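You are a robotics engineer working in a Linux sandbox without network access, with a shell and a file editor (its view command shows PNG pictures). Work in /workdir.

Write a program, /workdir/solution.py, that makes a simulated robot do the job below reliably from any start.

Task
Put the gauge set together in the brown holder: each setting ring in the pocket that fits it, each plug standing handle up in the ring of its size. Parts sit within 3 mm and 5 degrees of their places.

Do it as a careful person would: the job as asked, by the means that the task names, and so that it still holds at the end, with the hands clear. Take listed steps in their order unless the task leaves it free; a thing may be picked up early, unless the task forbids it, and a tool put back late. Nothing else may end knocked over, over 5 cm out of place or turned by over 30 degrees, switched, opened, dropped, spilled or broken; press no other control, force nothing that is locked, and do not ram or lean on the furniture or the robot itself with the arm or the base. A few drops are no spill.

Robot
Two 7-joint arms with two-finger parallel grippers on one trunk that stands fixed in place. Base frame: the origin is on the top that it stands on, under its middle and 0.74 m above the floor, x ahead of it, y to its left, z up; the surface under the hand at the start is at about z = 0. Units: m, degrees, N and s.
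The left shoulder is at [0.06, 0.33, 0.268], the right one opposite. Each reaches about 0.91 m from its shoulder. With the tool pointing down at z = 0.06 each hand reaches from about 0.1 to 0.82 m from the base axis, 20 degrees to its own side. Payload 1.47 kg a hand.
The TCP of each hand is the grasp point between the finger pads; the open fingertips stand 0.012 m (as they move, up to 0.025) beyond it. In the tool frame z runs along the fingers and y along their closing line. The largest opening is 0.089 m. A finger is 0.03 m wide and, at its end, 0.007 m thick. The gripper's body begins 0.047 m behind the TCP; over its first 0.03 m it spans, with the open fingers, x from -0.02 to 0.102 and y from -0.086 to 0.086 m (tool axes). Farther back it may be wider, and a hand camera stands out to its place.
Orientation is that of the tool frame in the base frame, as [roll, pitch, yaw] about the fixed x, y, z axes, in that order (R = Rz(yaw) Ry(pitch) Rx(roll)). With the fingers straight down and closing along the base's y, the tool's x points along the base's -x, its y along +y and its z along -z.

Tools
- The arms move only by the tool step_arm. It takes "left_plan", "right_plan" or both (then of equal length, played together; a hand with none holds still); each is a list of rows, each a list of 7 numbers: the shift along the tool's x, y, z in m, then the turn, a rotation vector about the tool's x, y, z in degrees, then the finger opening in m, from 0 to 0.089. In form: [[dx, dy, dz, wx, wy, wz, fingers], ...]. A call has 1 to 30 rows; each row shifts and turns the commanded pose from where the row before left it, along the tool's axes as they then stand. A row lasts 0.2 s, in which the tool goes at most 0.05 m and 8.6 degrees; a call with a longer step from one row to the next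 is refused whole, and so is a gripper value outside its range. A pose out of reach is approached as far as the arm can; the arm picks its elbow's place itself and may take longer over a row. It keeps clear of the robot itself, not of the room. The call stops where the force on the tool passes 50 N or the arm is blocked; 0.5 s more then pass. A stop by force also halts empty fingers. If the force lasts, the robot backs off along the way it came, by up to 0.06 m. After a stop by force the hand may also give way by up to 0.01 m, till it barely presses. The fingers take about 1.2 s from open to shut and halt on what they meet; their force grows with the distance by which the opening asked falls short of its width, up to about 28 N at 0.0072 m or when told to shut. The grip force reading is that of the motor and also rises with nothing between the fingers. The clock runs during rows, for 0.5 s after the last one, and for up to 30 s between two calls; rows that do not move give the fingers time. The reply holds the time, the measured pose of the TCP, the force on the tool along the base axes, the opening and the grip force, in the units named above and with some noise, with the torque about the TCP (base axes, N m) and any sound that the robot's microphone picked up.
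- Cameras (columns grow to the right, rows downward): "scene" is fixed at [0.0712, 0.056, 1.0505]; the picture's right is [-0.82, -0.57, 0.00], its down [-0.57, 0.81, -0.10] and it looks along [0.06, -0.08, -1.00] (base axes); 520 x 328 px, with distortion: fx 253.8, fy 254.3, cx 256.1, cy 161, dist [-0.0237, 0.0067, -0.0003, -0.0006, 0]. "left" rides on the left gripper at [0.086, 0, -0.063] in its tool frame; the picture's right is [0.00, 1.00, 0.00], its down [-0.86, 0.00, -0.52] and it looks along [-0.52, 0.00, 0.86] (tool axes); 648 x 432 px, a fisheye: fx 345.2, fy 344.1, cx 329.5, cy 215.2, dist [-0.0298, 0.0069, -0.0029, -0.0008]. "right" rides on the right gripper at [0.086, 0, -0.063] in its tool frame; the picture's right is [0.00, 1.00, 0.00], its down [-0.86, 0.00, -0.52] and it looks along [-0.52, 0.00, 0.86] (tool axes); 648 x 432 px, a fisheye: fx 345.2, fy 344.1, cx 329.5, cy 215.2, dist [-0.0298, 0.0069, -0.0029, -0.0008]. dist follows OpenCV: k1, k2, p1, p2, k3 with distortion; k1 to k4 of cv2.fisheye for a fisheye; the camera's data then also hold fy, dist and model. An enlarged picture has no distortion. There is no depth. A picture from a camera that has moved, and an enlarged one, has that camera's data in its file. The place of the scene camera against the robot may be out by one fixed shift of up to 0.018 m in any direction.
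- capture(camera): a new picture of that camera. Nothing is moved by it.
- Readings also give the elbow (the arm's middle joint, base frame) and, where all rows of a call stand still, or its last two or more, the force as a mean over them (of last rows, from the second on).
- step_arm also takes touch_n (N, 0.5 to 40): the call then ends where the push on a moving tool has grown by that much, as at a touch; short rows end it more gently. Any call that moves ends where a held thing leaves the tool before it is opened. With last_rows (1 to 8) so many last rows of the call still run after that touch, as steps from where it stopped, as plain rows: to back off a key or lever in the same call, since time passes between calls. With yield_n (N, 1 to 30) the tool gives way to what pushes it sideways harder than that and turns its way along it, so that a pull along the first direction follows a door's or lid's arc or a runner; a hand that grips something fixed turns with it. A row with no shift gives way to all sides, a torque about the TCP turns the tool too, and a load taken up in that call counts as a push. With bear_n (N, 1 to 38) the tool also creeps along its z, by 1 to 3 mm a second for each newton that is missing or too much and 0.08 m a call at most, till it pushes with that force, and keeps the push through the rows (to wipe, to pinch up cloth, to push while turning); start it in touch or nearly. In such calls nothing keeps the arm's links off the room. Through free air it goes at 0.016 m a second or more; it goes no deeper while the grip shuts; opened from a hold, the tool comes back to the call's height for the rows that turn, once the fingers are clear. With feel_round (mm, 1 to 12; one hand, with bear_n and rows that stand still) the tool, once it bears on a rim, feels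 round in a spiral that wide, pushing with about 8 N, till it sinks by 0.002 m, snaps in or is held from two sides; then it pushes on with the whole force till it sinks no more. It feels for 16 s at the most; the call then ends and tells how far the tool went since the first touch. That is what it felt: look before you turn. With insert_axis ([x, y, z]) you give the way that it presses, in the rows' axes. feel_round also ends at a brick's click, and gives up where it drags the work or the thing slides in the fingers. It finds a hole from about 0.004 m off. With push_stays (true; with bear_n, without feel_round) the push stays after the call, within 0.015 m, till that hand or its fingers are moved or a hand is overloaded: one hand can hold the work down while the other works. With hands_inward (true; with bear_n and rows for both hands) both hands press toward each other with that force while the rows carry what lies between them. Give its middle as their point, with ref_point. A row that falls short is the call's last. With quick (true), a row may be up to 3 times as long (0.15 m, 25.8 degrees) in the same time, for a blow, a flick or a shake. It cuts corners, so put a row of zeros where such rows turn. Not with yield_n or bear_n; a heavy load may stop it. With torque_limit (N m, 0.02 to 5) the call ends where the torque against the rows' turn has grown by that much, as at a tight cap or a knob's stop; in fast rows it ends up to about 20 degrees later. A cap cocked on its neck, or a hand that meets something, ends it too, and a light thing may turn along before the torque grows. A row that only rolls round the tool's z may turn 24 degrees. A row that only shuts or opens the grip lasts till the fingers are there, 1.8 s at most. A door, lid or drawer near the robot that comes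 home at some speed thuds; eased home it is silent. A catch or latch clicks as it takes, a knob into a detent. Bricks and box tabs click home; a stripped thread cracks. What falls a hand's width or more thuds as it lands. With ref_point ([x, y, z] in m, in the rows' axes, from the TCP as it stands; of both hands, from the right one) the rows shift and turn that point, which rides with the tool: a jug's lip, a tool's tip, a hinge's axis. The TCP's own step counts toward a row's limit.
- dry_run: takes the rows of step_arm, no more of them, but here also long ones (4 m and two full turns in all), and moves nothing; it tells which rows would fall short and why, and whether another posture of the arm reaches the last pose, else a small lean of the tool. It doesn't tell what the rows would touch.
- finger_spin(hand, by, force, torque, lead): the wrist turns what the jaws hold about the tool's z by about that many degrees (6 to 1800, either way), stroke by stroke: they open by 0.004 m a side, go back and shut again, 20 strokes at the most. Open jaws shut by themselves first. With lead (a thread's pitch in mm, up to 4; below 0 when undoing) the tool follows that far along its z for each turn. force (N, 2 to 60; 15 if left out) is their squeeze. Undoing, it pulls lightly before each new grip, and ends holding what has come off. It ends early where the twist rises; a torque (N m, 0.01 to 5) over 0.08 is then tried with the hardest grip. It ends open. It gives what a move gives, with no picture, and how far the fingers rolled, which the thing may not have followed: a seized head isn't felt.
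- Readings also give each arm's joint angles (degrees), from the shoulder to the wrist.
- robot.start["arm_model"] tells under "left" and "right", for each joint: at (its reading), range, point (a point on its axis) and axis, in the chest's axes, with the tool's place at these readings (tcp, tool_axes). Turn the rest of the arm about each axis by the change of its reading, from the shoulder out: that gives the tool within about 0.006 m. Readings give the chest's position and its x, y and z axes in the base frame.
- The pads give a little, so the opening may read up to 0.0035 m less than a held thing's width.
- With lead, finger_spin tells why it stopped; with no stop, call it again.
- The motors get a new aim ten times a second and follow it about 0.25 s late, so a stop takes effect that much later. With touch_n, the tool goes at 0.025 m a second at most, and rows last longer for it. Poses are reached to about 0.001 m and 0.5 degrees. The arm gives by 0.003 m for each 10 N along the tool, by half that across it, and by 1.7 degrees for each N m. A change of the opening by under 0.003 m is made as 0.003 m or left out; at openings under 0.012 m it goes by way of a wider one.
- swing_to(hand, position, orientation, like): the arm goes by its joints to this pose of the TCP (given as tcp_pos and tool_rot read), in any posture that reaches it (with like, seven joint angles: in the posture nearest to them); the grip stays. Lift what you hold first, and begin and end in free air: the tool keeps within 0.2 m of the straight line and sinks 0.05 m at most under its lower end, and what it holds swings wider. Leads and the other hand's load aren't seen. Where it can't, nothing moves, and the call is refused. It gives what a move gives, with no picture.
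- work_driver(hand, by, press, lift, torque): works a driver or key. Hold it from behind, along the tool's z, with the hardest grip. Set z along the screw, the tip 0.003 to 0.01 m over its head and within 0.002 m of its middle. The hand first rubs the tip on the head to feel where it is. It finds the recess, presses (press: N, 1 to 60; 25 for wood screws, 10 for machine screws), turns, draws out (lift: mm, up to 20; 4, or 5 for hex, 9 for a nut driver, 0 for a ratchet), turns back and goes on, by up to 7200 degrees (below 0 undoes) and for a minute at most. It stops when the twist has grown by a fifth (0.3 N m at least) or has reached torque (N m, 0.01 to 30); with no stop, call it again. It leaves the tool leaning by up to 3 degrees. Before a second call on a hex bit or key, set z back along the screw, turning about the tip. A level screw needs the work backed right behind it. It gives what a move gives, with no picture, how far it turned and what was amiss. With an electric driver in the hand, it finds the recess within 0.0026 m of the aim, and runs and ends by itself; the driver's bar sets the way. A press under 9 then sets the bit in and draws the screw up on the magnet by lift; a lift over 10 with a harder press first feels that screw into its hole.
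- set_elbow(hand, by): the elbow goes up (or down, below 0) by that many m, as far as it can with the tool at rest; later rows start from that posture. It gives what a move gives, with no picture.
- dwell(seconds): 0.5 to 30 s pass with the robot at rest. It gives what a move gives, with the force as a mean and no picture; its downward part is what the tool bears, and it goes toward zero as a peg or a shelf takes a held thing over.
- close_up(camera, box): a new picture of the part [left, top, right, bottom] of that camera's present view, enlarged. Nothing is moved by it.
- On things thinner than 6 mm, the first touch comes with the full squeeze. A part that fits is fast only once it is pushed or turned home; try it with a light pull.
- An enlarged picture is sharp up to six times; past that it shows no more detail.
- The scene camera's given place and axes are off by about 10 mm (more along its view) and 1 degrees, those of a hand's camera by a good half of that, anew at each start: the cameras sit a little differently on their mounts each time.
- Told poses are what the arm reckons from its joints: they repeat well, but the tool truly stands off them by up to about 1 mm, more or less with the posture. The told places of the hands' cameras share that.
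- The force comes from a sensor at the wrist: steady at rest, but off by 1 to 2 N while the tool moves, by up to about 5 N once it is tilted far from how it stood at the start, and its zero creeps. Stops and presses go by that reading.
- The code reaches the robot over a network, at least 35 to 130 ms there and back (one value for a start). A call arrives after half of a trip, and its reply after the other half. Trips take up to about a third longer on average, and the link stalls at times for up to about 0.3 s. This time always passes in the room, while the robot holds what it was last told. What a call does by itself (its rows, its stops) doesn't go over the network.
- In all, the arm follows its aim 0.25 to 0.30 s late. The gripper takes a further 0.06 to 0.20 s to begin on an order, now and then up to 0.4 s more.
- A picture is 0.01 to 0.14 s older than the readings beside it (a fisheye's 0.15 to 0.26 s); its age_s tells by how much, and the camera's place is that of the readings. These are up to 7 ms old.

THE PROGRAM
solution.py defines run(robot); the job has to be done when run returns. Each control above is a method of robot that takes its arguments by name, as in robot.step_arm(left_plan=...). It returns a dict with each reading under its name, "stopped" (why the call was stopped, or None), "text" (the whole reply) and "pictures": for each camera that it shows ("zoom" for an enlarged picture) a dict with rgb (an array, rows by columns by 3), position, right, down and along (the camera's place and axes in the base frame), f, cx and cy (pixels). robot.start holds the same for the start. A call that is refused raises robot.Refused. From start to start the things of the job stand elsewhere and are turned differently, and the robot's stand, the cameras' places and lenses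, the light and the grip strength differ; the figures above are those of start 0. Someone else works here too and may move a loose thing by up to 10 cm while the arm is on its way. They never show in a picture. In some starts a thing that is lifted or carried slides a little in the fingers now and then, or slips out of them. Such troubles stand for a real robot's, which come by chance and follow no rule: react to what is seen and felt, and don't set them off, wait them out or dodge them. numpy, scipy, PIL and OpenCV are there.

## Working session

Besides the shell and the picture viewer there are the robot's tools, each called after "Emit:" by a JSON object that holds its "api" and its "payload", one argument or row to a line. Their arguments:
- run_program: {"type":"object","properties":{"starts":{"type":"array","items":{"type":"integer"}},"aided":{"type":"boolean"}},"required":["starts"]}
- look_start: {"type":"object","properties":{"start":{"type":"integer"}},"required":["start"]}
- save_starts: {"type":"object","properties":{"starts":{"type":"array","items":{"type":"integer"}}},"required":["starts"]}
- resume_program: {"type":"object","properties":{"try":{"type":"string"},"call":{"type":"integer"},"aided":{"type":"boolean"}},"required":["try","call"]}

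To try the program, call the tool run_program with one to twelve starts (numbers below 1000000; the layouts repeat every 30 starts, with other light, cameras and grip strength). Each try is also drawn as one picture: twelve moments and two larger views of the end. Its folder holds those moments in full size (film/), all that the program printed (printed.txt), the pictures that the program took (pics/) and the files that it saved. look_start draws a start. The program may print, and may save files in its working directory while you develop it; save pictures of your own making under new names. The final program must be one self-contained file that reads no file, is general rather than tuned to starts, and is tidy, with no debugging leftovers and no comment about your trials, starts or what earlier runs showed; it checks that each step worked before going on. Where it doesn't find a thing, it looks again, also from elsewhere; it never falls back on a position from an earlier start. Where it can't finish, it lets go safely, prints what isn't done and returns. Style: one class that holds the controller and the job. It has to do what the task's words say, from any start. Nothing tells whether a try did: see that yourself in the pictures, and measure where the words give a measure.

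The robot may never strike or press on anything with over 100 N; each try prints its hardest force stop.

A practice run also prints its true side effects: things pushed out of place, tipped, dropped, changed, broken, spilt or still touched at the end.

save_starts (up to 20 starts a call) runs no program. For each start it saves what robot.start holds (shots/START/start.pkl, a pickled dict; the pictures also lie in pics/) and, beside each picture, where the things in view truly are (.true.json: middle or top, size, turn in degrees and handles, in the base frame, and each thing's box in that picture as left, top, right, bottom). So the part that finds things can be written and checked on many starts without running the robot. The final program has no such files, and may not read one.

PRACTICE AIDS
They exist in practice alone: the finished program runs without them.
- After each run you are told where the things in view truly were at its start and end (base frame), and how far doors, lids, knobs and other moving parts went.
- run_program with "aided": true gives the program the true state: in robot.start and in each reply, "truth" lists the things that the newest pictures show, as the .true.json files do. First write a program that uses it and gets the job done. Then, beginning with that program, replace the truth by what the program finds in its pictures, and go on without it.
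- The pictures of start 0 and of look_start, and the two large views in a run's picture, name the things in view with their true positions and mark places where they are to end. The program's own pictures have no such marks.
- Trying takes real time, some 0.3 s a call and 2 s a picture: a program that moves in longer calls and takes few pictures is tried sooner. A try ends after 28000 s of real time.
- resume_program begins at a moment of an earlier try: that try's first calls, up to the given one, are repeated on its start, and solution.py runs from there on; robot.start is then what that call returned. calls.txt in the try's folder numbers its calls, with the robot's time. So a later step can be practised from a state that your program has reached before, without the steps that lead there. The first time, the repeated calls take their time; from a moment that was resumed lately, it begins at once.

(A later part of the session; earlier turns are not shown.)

Emit:
{"api": "run_program", "payload": {
  "starts": [300,301,302,303,304,305,306,307,308,309]
}}

```text
start 300: the program ran to its end; ended at 637 s after 471 calls; force stops 0; side effects: none; picture: runs/028_start300/film.png
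truly, at the start (base frame, m): setting ring middle [0.178, 0.18, 0.009], turned -34.0 degrees; setting plug middle [0.332, -0.353, 0.043], turned -93.0 degrees; setting ring middle [0.383, -0.064, 0.009], turned 128.0 degrees; setting plug middle [0.327, -0.452, 0.043], turned -93.0 degrees; setting ring middle [0.364, -0.143, 0.009], turned -72.0 degrees; setting plug middle [0.334, -0.307, 0.043], turned -93.0 degrees; setting ring middle [0.055, 0.094, 0.009], turned 157.0 degrees; setting plug middle [0.405, -0.465, 0.035], turned 140.0 degrees; setting ring middle [0.321, 0.138, 0.009], turned -155.0 degrees; setting plug middle [0.494, -0.351, 0.035], turned -18.0 degrees; stock tub middle [0.55, 0.025, 0.03], turned -87.0 degrees; gauge stand middle [0.329, -0.403, 0.012], turned -93.0 degrees; inner link middle [0.34, 0.4, 0.015], turned -94.0 degrees; outer plate middle [0.265, 0.399, 0.022], turned -90.0 degrees; outer plate middle [0.205, 0.399, 0.022], turned -90.0 degrees; inner link middle [0.41, 0.46, 0.015], turned -88.0 degrees
truly, at the end (base frame, m): setting ring middle [0.226, 0.014, 0.021], turned -49.0 degrees; setting plug middle [0.226, 0.014, 0.047], turned -30.0 degrees; setting ring middle [0.225, -0.041, 0.021], turned 171.0 degrees; setting plug middle [0.226, -0.041, 0.047], turned -30.0 degrees; setting ring middle [0.225, -0.102, 0.021], turned -57.0 degrees; setting plug middle [0.226, -0.102, 0.047], turned -61.0 degrees; setting ring middle [0.225, -0.169, 0.021], turned 35.0 degrees; setting plug middle [0.226, -0.169, 0.047], turned -151.0 degrees; setting ring middle [0.225, -0.242, 0.021], turned 176.0 degrees; setting plug middle [0.225, -0.242, 0.047], turned 15.0 degrees
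All rings and plugs are in place.

start 301: the program ran to its end; ended at 611 s after 465 calls; force stops 0; side effects: none; picture: runs/028_start301/film.png
truly, at the start (base frame, m): setting ring middle [0.315, 0.194, 0.009], turned 119.0 degrees; setting plug middle [0.282, -0.467, 0.043], turned -91.0 degrees; setting ring middle [0.105, 0.084, 0.009], turned 147.0 degrees; setting plug middle [0.281, -0.567, 0.043], turned -91.0 degrees; setting ring middle [0.25, 0.112, 0.009], turned -72.0 degrees; setting plug middle [0.283, -0.421, 0.043], turned -91.0 degrees; setting ring middle [0.105, 0.004, 0.009], turned 9.0 degrees; setting plug middle [0.379, -0.402, 0.035], turned 97.0 degrees; setting ring middle [0.429, -0.172, 0.009], turned 16.0 degrees; setting plug middle [0.375, -0.285, 0.035], turned 79.0 degrees; inner link middle [0.39, 0.35, 0.015], turned -94.0 degrees; outer plate middle [0.315, 0.349, 0.022], turned -90.0 degrees; outer plate middle [0.255, 0.349, 0.022], turned -90.0 degrees; inner link middle [0.46, 0.41, 0.015], turned -88.0 degrees; plate rest middle [0.285, 0.405, 0.01], turned -90.0 degrees; inner link middle [0.39, 0.47, 0.015], turned -87.0 degrees
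truly, at the end (base frame, m): setting ring middle [0.275, -0.035, 0.021], turned 89.0 degrees; setting plug middle [0.275, -0.035, 0.047], turned -15.0 degrees; setting ring middle [0.275, -0.091, 0.021], turned 169.0 degrees; setting plug middle [0.275, -0.091, 0.047], turned -15.0 degrees; setting ring middle [0.276, -0.152, 0.021], turned -103.0 degrees; setting plug middle [0.276, -0.152, 0.047], turned -15.0 degrees; setting ring middle [0.275, -0.219, 0.021], turned -82.0 degrees; setting plug middle [0.276, -0.218, 0.047], turned 135.0 degrees; setting ring middle [0.276, -0.291, 0.021], turned 1.0 degrees; setting plug middle [0.276, -0.291, 0.047], turned 75.0 degrees; outer plate middle [0.315, 0.349, 0.022], turned -90.0 degrees
All rings and plugs are in place.

start 302: the program ran to its end; ended at 638 s after 465 calls; force stops 0; side effects: none; picture: runs/028_start302/film.png
truly, at the start (base frame, m): setting ring middle [0.34, 0.203, 0.009], turned -4.0 degrees; setting plug middle [0.45, -0.38, 0.043], turned -54.0 degrees; setting ring middle [0.484, -0.054, 0.009], turned 94.0 degrees; setting plug middle [0.509, -0.461, 0.043], turned -54.0 degrees; setting ring middle [0.437, 0.066, 0.009], turned 25.0 degrees; setting plug middle [0.423, -0.342, 0.043], turned -54.0 degrees; setting ring middle [0.257, 0.176, 0.009], turned -86.0 degrees; setting plug middle [0.408, -0.124, 0.035], turned 25.0 degrees; setting ring middle [0.16, 0.222, 0.009], turned 44.0 degrees; setting plug middle [0.291, -0.584, 0.035], turned 149.0 degrees; inner link middle [0.46, 0.46, 0.015], turned -88.0 degrees; inner link middle [0.39, 0.4, 0.015], turned -94.0 degrees; outer plate middle [0.315, 0.399, 0.022], turned -90.0 degrees;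 inner link middle [0.39, 0.52, 0.015], turned -87.0 degrees; outer plate middle [0.315, 0.511, 0.022], turned -90.0 degrees; stock tub middle [0.6, 0.025, 0.03], turned -87.0 degrees
truly, at the end (base frame, m): setting ring middle [0.275, 0.014, 0.021], turned -35.0 degrees; setting plug middle [0.275, 0.013, 0.047], turned 15.0 degrees; setting ring middle [0.275, -0.041, 0.021], turned 123.0 degrees; setting plug middle [0.275, -0.041, 0.047], turned 15.0 degrees; setting ring middle [0.275, -0.102, 0.021], turned -6.0 degrees; setting plug middle [0.274, -0.102, 0.047], turned 0.0 degrees; setting ring middle [0.275, -0.168, 0.021], turned -101.0 degrees; setting plug middle [0.275, -0.168, 0.047], turned 45.0 degrees; setting ring middle [0.275, -0.241, 0.021], turned 10.0 degrees; setting plug middle [0.275, -0.241, 0.047], turned -135.0 degrees
All rings and plugs are in place.

start 303: the program ran to its end; ended at 788 s after 574 calls; force stops 0; side effects: none; picture: runs/028_start303/film.png
truly, at the start (base frame, m): setting ring middle [0.124, 0.21, 0.009], turned 37.0 degrees; setting plug middle [0.342, -0.342, 0.043], turned -98.0 degrees; setting ring middle [0.39, -0.14, 0.009], turned -109.0 degrees; setting plug middle [0.328, -0.441, 0.043], turned -98.0 degrees; setting ring middle [0.282, 0.0, 0.009], turned -26.0 degrees; setting plug middle [0.349, -0.297, 0.043], turned -98.0 degrees; setting ring middle [0.281, -0.181, 0.009], turned -177.0 degrees; setting plug middle [0.188, -0.558, 0.035], turned -119.0 degrees; setting ring middle [0.349, 0.089, 0.009], turned 102.0 degrees; setting plug middle [0.42, -0.255, 0.035], turned 116.0 degrees; stock tub middle [0.5, 0.025, 0.03], turned -87.0 degrees; gauge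 stand middle [0.335, -0.392, 0.012], turned -98.0 degrees; inner link middle [0.29, 0.4, 0.015], turned -94.0 degrees; outer plate middle [0.215, 0.399, 0.022], turned -90.0 degrees; inner link middle [0.36, 0.46, 0.015], turned -88.0 degrees; outer plate middle [0.155, 0.399, 0.022], turned -90.0 degrees
truly, at the end (base frame, m): setting ring middle [0.175, 0.014, 0.021], turned 173.0 degrees; setting plug middle [0.175, 0.014, 0.047], turned 180.0 degrees; setting ring middle [0.175, -0.041, 0.021], turned -101.0 degrees; setting plug middle [0.175, -0.041, 0.047], turned 15.0 degrees; setting ring middle [0.176, -0.102, 0.021], turned -25.0 degrees; setting plug middle [0.176, -0.102, 0.047], turned -45.0 degrees; setting ring middle [0.176, -0.169, 0.021], turned -131.0 degrees; setting plug middle [0.176, -0.169, 0.047], turned -60.0 degrees; setting ring middle [0.175, -0.242, 0.021], turned 56.0 degrees; setting plug middle [0.175, -0.242, 0.047], turned 60.0 degrees
Trouble with the 12 mm ring: the right hand did not arrive: stopped in row 17 (right hand): the held thing left the tool; the commanded pose is now the measured one.
Trouble with the 8 mm plug: the right hand did not arrive: stopped in row 12 (right hand): the held thing left the tool; the commanded pose is now the measured one.
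All rings and plugs are in place.

start 304: the program ran to its end; ended at 689 s after 529 calls; force stops 0; side effects: none; picture: runs/028_start304/film.png
truly, at the start (base frame, m): setting ring middle [0.243, 0.161, 0.009], turned -81.0 degrees; setting plug middle [0.308, -0.402, 0.043], turned -82.0 degrees; setting ring middle [0.383, 0.08, 0.009], turned 117.0 degrees; setting plug middle [0.321, -0.501, 0.043], turned -82.0 degrees; setting ring middle [0.39, 0.001, 0.009], turned 157.0 degrees; setting plug middle [0.301, -0.356, 0.043], turned -82.0 degrees; setting ring middle [0.076, 0.142, 0.009], turned -149.0 degrees; setting plug middle [0.48, -0.344, 0.035], turned -141.0 degrees; setting ring middle [0.105, 0.032, 0.009], turned 151.0 degrees; setting plug middle [0.12, -0.503, 0.035], turned -47.0 degrees; inner link middle [0.34, 0.4, 0.015], turned -94.0 degrees; inner link middle [0.41, 0.46, 0.015], turned -88.0 degrees; outer plate middle [0.265, 0.399, 0.022], turned -90.0 degrees; inner link middle [0.34, 0.52, 0.015], turned -87.0 degrees; stock tub middle [0.55, 0.025, 0.03], turned -87.0 degrees; outer plate middle [0.205, 0.399, 0.022], turned -90.0 degrees
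truly, at the end (base frame, m): setting ring middle [0.225, 0.015, 0.021], turned -86.0 degrees; setting plug middle [0.225, 0.015, 0.047], turned 0.0 degrees; setting ring middle [0.225, -0.04, 0.021], turned 86.0 degrees; setting plug middle [0.225, -0.04, 0.047], turned 30.0 degrees; setting ring middle [0.225, -0.102, 0.021], turned 142.0 degrees; setting plug middle [0.225, -0.101, 0.047], turned 0.0 degrees; setting ring middle [0.225, -0.168, 0.021], turned -118.0 degrees; setting plug middle [0.225, -0.168, 0.047], turned -90.0 degrees; setting ring middle [0.225, -0.242, 0.021], turned 91.0 degrees; setting plug middle [0.225, -0.242, 0.047], turned 45.0 degrees
Trouble with the 8 mm plug: it does not sit right.
All rings and plugs are in place.

start 305: the program ran to its end; ended at 760 s after 548 calls; force stops 0; side effects: none; picture: runs/028_start305/film.png
truly, at the start (base frame, m): setting ring middle [0.427, 0.221, 0.009], turned 169.0 degrees; setting plug middle [0.348, -0.451, 0.043], turned -90.0 degrees; setting ring middle [0.047, 0.158, 0.009], turned -174.0 degrees; setting plug middle [0.347, -0.551, 0.043], turned -90.0 degrees; setting ring middle [0.338, -0.065, 0.009], turned -14.0 degrees; setting plug middle [0.348, -0.405, 0.043], turned -90.0 degrees; setting ring middle [0.274, 0.119, 0.009], turned 127.0 degrees; setting plug middle [0.251, -0.562, 0.035], turned -119.0 degrees; setting ring middle [0.37, -0.147, 0.009], turned -77.0 degrees; setting plug middle [0.275, -0.463, 0.035], turned 46.0 degrees; inner link middle [0.34, 0.3, 0.015], turned -94.0 degrees; inner link middle [0.41, 0.36, 0.015], turned -88.0 degrees; outer plate middle [0.265, 0.299, 0.022], turned -90.0 degrees; stock tub middle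 [0.55, -0.075, 0.03], turned -87.0 degrees; outer plate middle [0.205, 0.299, 0.022], turned -90.0 degrees; inner link middle [0.34, 0.42, 0.015], turned -87.0 degrees
truly, at the end (base frame, m): setting ring middle [0.225, -0.086, 0.021], turned 123.0 degrees; setting plug middle [0.225, -0.086, 0.047], turned -30.0 degrees; setting ring middle [0.225, -0.141, 0.021], turned -107.0 degrees; setting plug middle [0.225, -0.141, 0.047], turned -15.0 degrees; setting ring middle [0.226, -0.202, 0.021], turned -44.0 degrees; setting plug middle [0.226, -0.202, 0.047], turned -60.0 degrees; setting ring middle [0.225, -0.269, 0.021], turned 80.0 degrees; setting plug middle [0.225, -0.27, 0.047], turned -120.0 degrees; setting ring middle [0.225, -0.343, 0.021], turned 112.0 degrees; setting plug middle [0.225, -0.343, 0.047], turned 60.0 degrees
Trouble with the 20 mm plug: the right hand did not arrive: stopped in row 6 (right hand): the held thing left the tool; the commanded pose is now the measured one.
All rings and plugs are in place.

start 306: the program ran to its end; ended at 611 s after 451 calls; force stops 0; side effects: none; picture: runs/028_start306/film.png
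truly, at the start (base frame, m): setting ring middle [0.4, 0.036, 0.009], turned 173.0 degrees; setting plug middle [0.373, -0.451, 0.043], turned -92.0 degrees; setting ring middle [0.143, -0.009, 0.009], turned 59.0 degrees; setting plug middle [0.369, -0.551, 0.043], turned -92.0 degrees; setting ring middle [0.312, 0.083, 0.009], turned 149.0 degrees; setting plug middle [0.375, -0.405, 0.043], turned -92.0 degrees; setting ring middle [0.387, -0.104, 0.009], turned -90.0 degrees; setting plug middle [0.188, -0.307, 0.035], turned -135.0 degrees; setting ring middle [0.352, 0.174, 0.009], turned 37.0 degrees; setting plug middle [0.473, -0.478, 0.035], turned -2.0 degrees; outer plate middle [0.315, 0.349, 0.022], turned -90.0 degrees; inner link middle [0.39, 0.35, 0.015], turned -94.0 degrees; outer plate middle [0.255, 0.349, 0.022], turned -90.0 degrees; stock tub middle [0.6, -0.025, 0.03], turned -87.0 degrees; plate rest middle [0.285, 0.405, 0.01], turned -90.0 degrees; gauge stand middle [0.371, -0.501, 0.012], turned -92.0 degrees
truly, at the end (base frame, m): setting ring middle [0.275, -0.037, 0.021], turned 158.0 degrees; setting plug middle [0.275, -0.037, 0.047], turned -29.0 degrees; setting ring middle [0.276, -0.091, 0.021], turned 57.0 degrees; setting plug middle [0.275, -0.091, 0.047], turned -15.0 degrees; setting ring middle [0.275, -0.152, 0.021], turned 134.0 degrees; setting plug middle [0.275, -0.152, 0.047], turned -61.0 degrees; setting ring middle [0.275, -0.219, 0.021], turned -120.0 degrees; setting plug middle [0.275, -0.219, 0.047], turned -136.0 degrees; setting ring middle [0.276, -0.292, 0.021], turned 23.0 degrees; setting plug middle [0.276, -0.292, 0.047], turned 45.0 degrees; outer plate middle [0.315, 0.349, 0.022],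 turned -90.0 degrees
All rings and plugs are in place.

start 307: the program ran to its end; ended at 608 s after 466 calls; force stops 0; side effects: none; picture: runs/028_start307/film.png
truly, at the start (base frame, m): setting ring middle [0.143, -0.058, 0.009], turned -161.0 degrees; setting plug middle [0.351, -0.471, 0.043], turned -104.0 degrees; setting ring middle [0.425, -0.085, 0.009], turned 104.0 degrees; setting plug middle [0.327, -0.568, 0.043], turned -104.0 degrees; setting ring middle [0.412, -0.258, 0.009], turned 51.0 degrees; setting plug middle [0.363, -0.426, 0.043], turned -104.0 degrees; setting ring middle [0.387, -0.178, 0.009], turned 90.0 degrees; setting plug middle [0.543, -0.334, 0.035], turned 178.0 degrees; setting ring middle [0.231, 0.227, 0.009], turned -63.0 degrees; setting plug middle [0.566, -0.218, 0.035], turned 31.0 degrees; stock tub middle [0.6, -0.025, 0.03], turned -87.0 degrees; gauge stand middle [0.339, -0.519, 0.012], turned -104.0 degrees; inner link middle [0.39, 0.35, 0.015], turned -94.0 degrees; outer plate middle [0.315, 0.349, 0.022], turned -90.0 degrees; inner link middle [0.46, 0.41, 0.015], turned -88.0 degrees; outer plate middle [0.255, 0.349, 0.022], turned -90.0 degrees
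truly, at the end (base frame, m): setting ring middle [0.275, -0.036, 0.021], turned -146.0 degrees; setting plug middle [0.275, -0.036, 0.047], turned -30.0 degrees; setting ring middle [0.275, -0.092, 0.021], turned 90.0 degrees; setting plug middle [0.275, -0.092, 0.047], turned -14.0 degrees; setting ring middle [0.276, -0.152, 0.021], turned 81.0 degrees; setting plug middle [0.275, -0.152, 0.047], turned -60.0 degrees; setting ring middle [0.276, -0.219, 0.021], turned 60.0 degrees; setting plug middle [0.276, -0.219, 0.047], turned -164.0 degrees; setting ring middle [0.275, -0.292, 0.021], turned -78.0 degrees; setting plug middle [0.276, -0.291, 0.047], turned 15.0 degrees
All rings and plugs are in place.

start 308: the program ran to its end; ended at 764 s after 548 calls; force stops 0; side effects: none; picture: runs/028_start308/film.png
truly, at the start (base frame, m): setting ring middle [0.493, 0.026, 0.009], turned -7.0 degrees; setting plug middle [0.263, -0.451, 0.043], turned -57.0 degrees; setting ring middle [0.457, -0.194, 0.009], turned -80.0 degrees; setting plug middle [0.318, -0.534, 0.043], turned -57.0 degrees; setting ring middle [0.102, 0.042, 0.009], turned -115.0 degrees; setting plug middle [0.238, -0.412, 0.043], turned -57.0 degrees; setting ring middle [0.361, 0.175, 0.009], turned -94.0 degrees; setting plug middle [0.555, -0.215, 0.035], turned 179.0 degrees; setting ring middle [0.261, 0.073, 0.009], turned -104.0 degrees; setting plug middle [0.338, -0.287, 0.035], turned -14.0 degrees; stock tub middle [0.6, -0.025, 0.03], turned -87.0 degrees; outer plate middle [0.315, 0.349, 0.022], turned -90.0 degrees; inner link middle [0.39, 0.35, 0.015], turned -94.0 degrees; outer plate middle [0.255, 0.349, 0.022], turned -90.0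 degrees; inner link middle [0.46, 0.41, 0.015], turned -88.0 degrees; plate rest middle [0.285, 0.405, 0.01], turned -90.0 degrees
truly, at the end (base frame, m): setting ring middle [0.275, -0.036, 0.021], turned 5.0 degrees; setting plug middle [0.275, -0.036, 0.047], turned 0.0 degrees; setting ring middle [0.276, -0.091, 0.021], turned -68.0 degrees; setting plug middle [0.276, -0.091, 0.047], turned 74.0 degrees; setting ring middle [0.275, -0.152, 0.021], turned 154.0 degrees; setting plug middle [0.275, -0.152, 0.047], turned 0.0 degrees; setting ring middle [0.275, -0.218, 0.021], turned -119.0 degrees; setting plug middle [0.275, -0.218, 0.047], turned -165.0 degrees; setting ring middle [0.276, -0.292, 0.021], turned -134.0 degrees; setting plug middle [0.276, -0.292, 0.047], turned 0.0 degrees
Trouble with the 8 mm ring: the fingers did not close on it.
Trouble with the 8 mm ring: the right hand did not arrive: stopped in row 5 (right hand): the held thing left the tool; the commanded pose is now the measured one.
Trouble with the 12 mm ring: it is no longer where it was.
All rings and plugs are in place.

start 309: the program ran to its end; ended at 666 s after 489 calls; force stops 0; side effects: none; picture: runs/028_start309/film.png
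truly, at the start (base frame, m): setting ring middle [0.21, 0.162, 0.009], turned 175.0 degrees; setting plug middle [0.323, -0.316, 0.043], turned -90.0 degrees; setting ring middle [0.37, -0.084, 0.009], turned 26.0 degrees; setting plug middle [0.322, -0.416, 0.043], turned -90.0 degrees; setting ring middle [0.453, -0.229, 0.009], turned -157.0 degrees; setting plug middle [0.323, -0.27, 0.043], turned -90.0 degrees; setting ring middle [0.337, 0.092, 0.009], turned 161.0 degrees; setting plug middle [0.451, -0.319, 0.035], turned 77.0 degrees; setting ring middle [0.409, 0.216, 0.009], turned -42.0 degrees; setting plug middle [0.23, -0.441, 0.035], turned -169.0 degrees; stock tub middle [0.55, 0.025, 0.03], turned -87.0 degrees; inner link middle [0.34, 0.4, 0.015], turned -94.0 degrees; outer plate middle [0.265, 0.399, 0.022], turned -90.0 degrees; inner link middle [0.41, 0.46, 0.015], turned -88.0 degrees; outer plate middle [0.205, 0.399, 0.022], turned -90.0 degrees; gauge stand middle [0.323, -0.366, 0.012], turned -90.0 degrees
truly, at the end (base frame, m): setting ring middle [0.224, 0.014, 0.021], turned 175.0 degrees; setting plug middle [0.224, 0.014, 0.047], turned -30.0 degrees; setting ring middle [0.225, -0.042, 0.021], turned 26.0 degrees; setting plug middle [0.225, -0.042, 0.047], turned -15.0 degrees; setting ring middle [0.225, -0.102, 0.021], turned -36.0 degrees; setting plug middle [0.225, -0.102, 0.047], turned -60.0 degrees; setting ring middle [0.225, -0.169, 0.021], turned 125.0 degrees; setting plug middle [0.226, -0.169, 0.047], turned 105.0 degrees; setting ring middle [0.225, -0.243, 0.021], turned -91.0 degrees; setting plug middle [0.225, -0.243, 0.047], turned -132.0 degrees
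Trouble with the 16 mm ring: it is no longer where it was.
All rings and plugs are in place.
```

```bash
cd /workdir; ls; wc -l solution.py; ls runs | tail -15; sed -n 1,120p solution.py
```

```text
dev
mk.sh
pics
runs
shots
solution.py
start0
tmp
tr.sh
tt.sh
1679 solution.py
027_start124
027_start130
027_start131
027_start132
027_start133
028_start300
028_start301
028_start302
028_start303
028_start304
028_start305
028_start306
028_start307
028_start308
028_start309
"""Assemble the gauge set: every ring into its pocket, every plug into its ring.

The hand cameras survey the table and are calibrated on the holder's pockets. Each part is
then measured from close by, picked up, measured again in the fingers, felt into its place
and checked there. Lengths are in metres and angles in radians unless stated otherwise.
"""
from itertools import product
from types import SimpleNamespace as Record

import cv2
import numpy as np
from scipy import ndimage
from scipy.optimize import least_squares
from scipy.sparse.csgraph import dijkstra
from scipy.spatial.transform import Rotation

HANDS = ("right", "left")
OTHER = {"left": "right", "right": "left"}
SIDE = {"left": 1.0, "right": -1.0}
UP = np.array([0.0, 0.0, 1.0])

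# The gauge set, smallest size first. A part's pose is the middle of its foot and its axes.
BORES = (0.008, 0.012, 0.016, 0.020, 0.025)
RING_DIAMETERS = (0.032, 0.038, 0.044, 0.050, 0.056)
SIZES = range(len(BORES))
RING_HEIGHT = 0.018
RING_CHAMFER = 0.0008
RING_BAND = (0.005, 0.013)
PLUG_HEIGHT = 0.070
PLUG_SHOULDER = 0.0247
PLUG_BAND = (0.0305, 0.0355)
HANDLE_FLATS = (0.0140, 0.0144, 0.0149, 0.0154, 0.0160)
HANDLE_CHAMFER = 0.001
HEAD_CHAMFER = 0.0008
HANDLE_SPINS = np.radians([0, 15, 30, 45])
HOLDER_TOP = 0.018
POCKET_RADII = np.array(RING_DIAMETERS) / 2 + 0.0005
POCKET_FLOOR = 0.012
STAND_FLOOR = 0.008
STAND_TOP = 0.024

MIDDLE = {"ring": RING_HEIGHT, "plug": 0.05}   # height of the middle of the edges that are measured
TO_BAND = MIDDLE["plug"] - np.mean(PLUG_BAND)
EDGE_RISE = {"steel": 0.08, "light": 0.12, "green": 0.08, "table": 0.06}
BLOOM = 0.8             # pixels by which bright areas spread in a picture
PAD_GIVE = 0.0006       # how much of a held handle's width the finger pads hide
LEVEL_SLACK = np.array([0.01, 0.01, 1e-4, 1e-4, 1e-4])
UPRIGHT_SLACK = np.array([0.01, 0.01, 0.006, 0.001, 0.001])
LYING_SLACK = np.array([0.01, 0.0004, 0.01, 0.015, 0.1])
ON_EDGE_SLACK = np.array([0.01, 0.002, 0.01, 0.01, 0.1])
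FREE_SLACK = np.array([0.01, 0.01, 0.006, 0.15, 0.15])
HELD_SLACK = np.array([0.002, 0.002, 0.0005, 0.002, 0.002])
SLID_SLACK = np.array([0.004, 0.002, 0.004, 0.01, 0.1])

TRIES = 14              # for each part
OPEN = 0.089
RELEASE = 0.012         # how far the fingers open to let go
DETOUR_COST = 25        # of setting a part down on the way, for another grasp
# By a grasp's outcome: the cost of using its arm and wrist again, its orientation, and its closing line.
BLAME = {"unreached": (2, 15, 0), "obstructed": (2, 5, 20), "held": (0, 4, 0)}
# Ways to fit the fingers round a part: room to open beyond its width, shift along the pads, cost.
APPROACHES = ((0.026, 0.0, 0), (0.013, 0.0, 2), (0.013, 0.008, 4), (0.013, -0.008, 4))
# Pitches of the tool against an upright part that a grasp may have, each with its cost.
PITCHES = {"ring": ((0, 0), (-15, 5), (15, 5)),
           "plug": ((0, 0), (-15, 2), (15, 3), (-30, 4), (-45, 6), (30, 7), (-55, 9), (45, 12)),
           "lying ring": ((-32, 0),),
           "lying plug": ((-45, 0), (-55, 1), (75, 4), (89, 5)),
           "shifted": ((0, 6), (-15, 8), (15, 8), (-30, 12))}
WORK_SPACE = np.array([0.38, 0.0, 0.0])   # where both hands move freely
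CLEAR_HEIGHT = 0.095    # higher than everything on the table
SWING_HEIGHT = 0.14     # lowest point of hand and load where a joint move begins or ends
CLUTTER_HEIGHT = 0.06   # assumed wherever the bare table has not been seen
PARKED = np.radians([0, -32, 0, 105, 0, 107, 0])
RAISED, FOLDED = np.radians([[26, -6, 0, 103], [26, -23, 0, 135]])   # shoulder and elbow between two swings
RISK_COST = 10          # of a swing that the robot may refuse

# Table map: cell centres, indexed [x, y].
CELL = 0.005
MAP_X = np.arange(-0.15, 0.9, CELL)
MAP_Y = np.arange(-1.0, 0.9, CELL)

# Spheres [x, y, z, radius] that stand for the hand in clearance checks, in tool axes.
HAND_SPHERES = np.array([
    [0, 0.03, 0.005, 0.027], [0, -0.03, 0.005, 0.027], [0, 0.048, -0.04, 0.029],
    [0, -0.048, -0.04, 0.029], [0, 0.03, -0.09, 0.026], [0, -0.03, -0.09, 0.026],
    [0.086, 0, -0.065, 0.012], [0, 0, -0.15, 0.048], [0, 0, -0.2, 0.048], [0, 0, -0.25, 0.04]])
# Capsules (end, end, radius) that stand for the camera mast.
MAST = (((0, 0, 0), (0, 0, 0.05), 0.048), ((0, 0, 0.11), (0.04, 0, 0.11), 0.008),
        ((0, 0, 0.12), (-0.08, 0, 0.8), 0.018))


def changed(record, **fields):
    return Record(**{**vars(record), **fields})


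def unit(v):
    return v / np.linalg.norm(v, axis=-1, keepdims=True)


def turn(rotvec):
    return Rotation.from_rotvec(rotvec).as_matrix()


def rotvec_of(matrix):
    return Rotation.from_matrix(matrix).as_rotvec()


def align(a, b):
    """Smallest rotation that takes the unit vector a to the unit vector b."""
    axis = np.cross(a, b)
    sine = np.linalg.norm(axis, axis=-1, keepdims=True)
    return turn(axis / (sine + 1e-12) * np.arctan2(sine, np.sum(a * b, axis=-1, keepdims=True)))


def tilt_of(axes):
    """Angle in degrees between a part's axis and the vertical."""
    return np.degrees(np.arccos(np.clip(axes[2, 2], -1, 1)))


def is_lying(axis):
```

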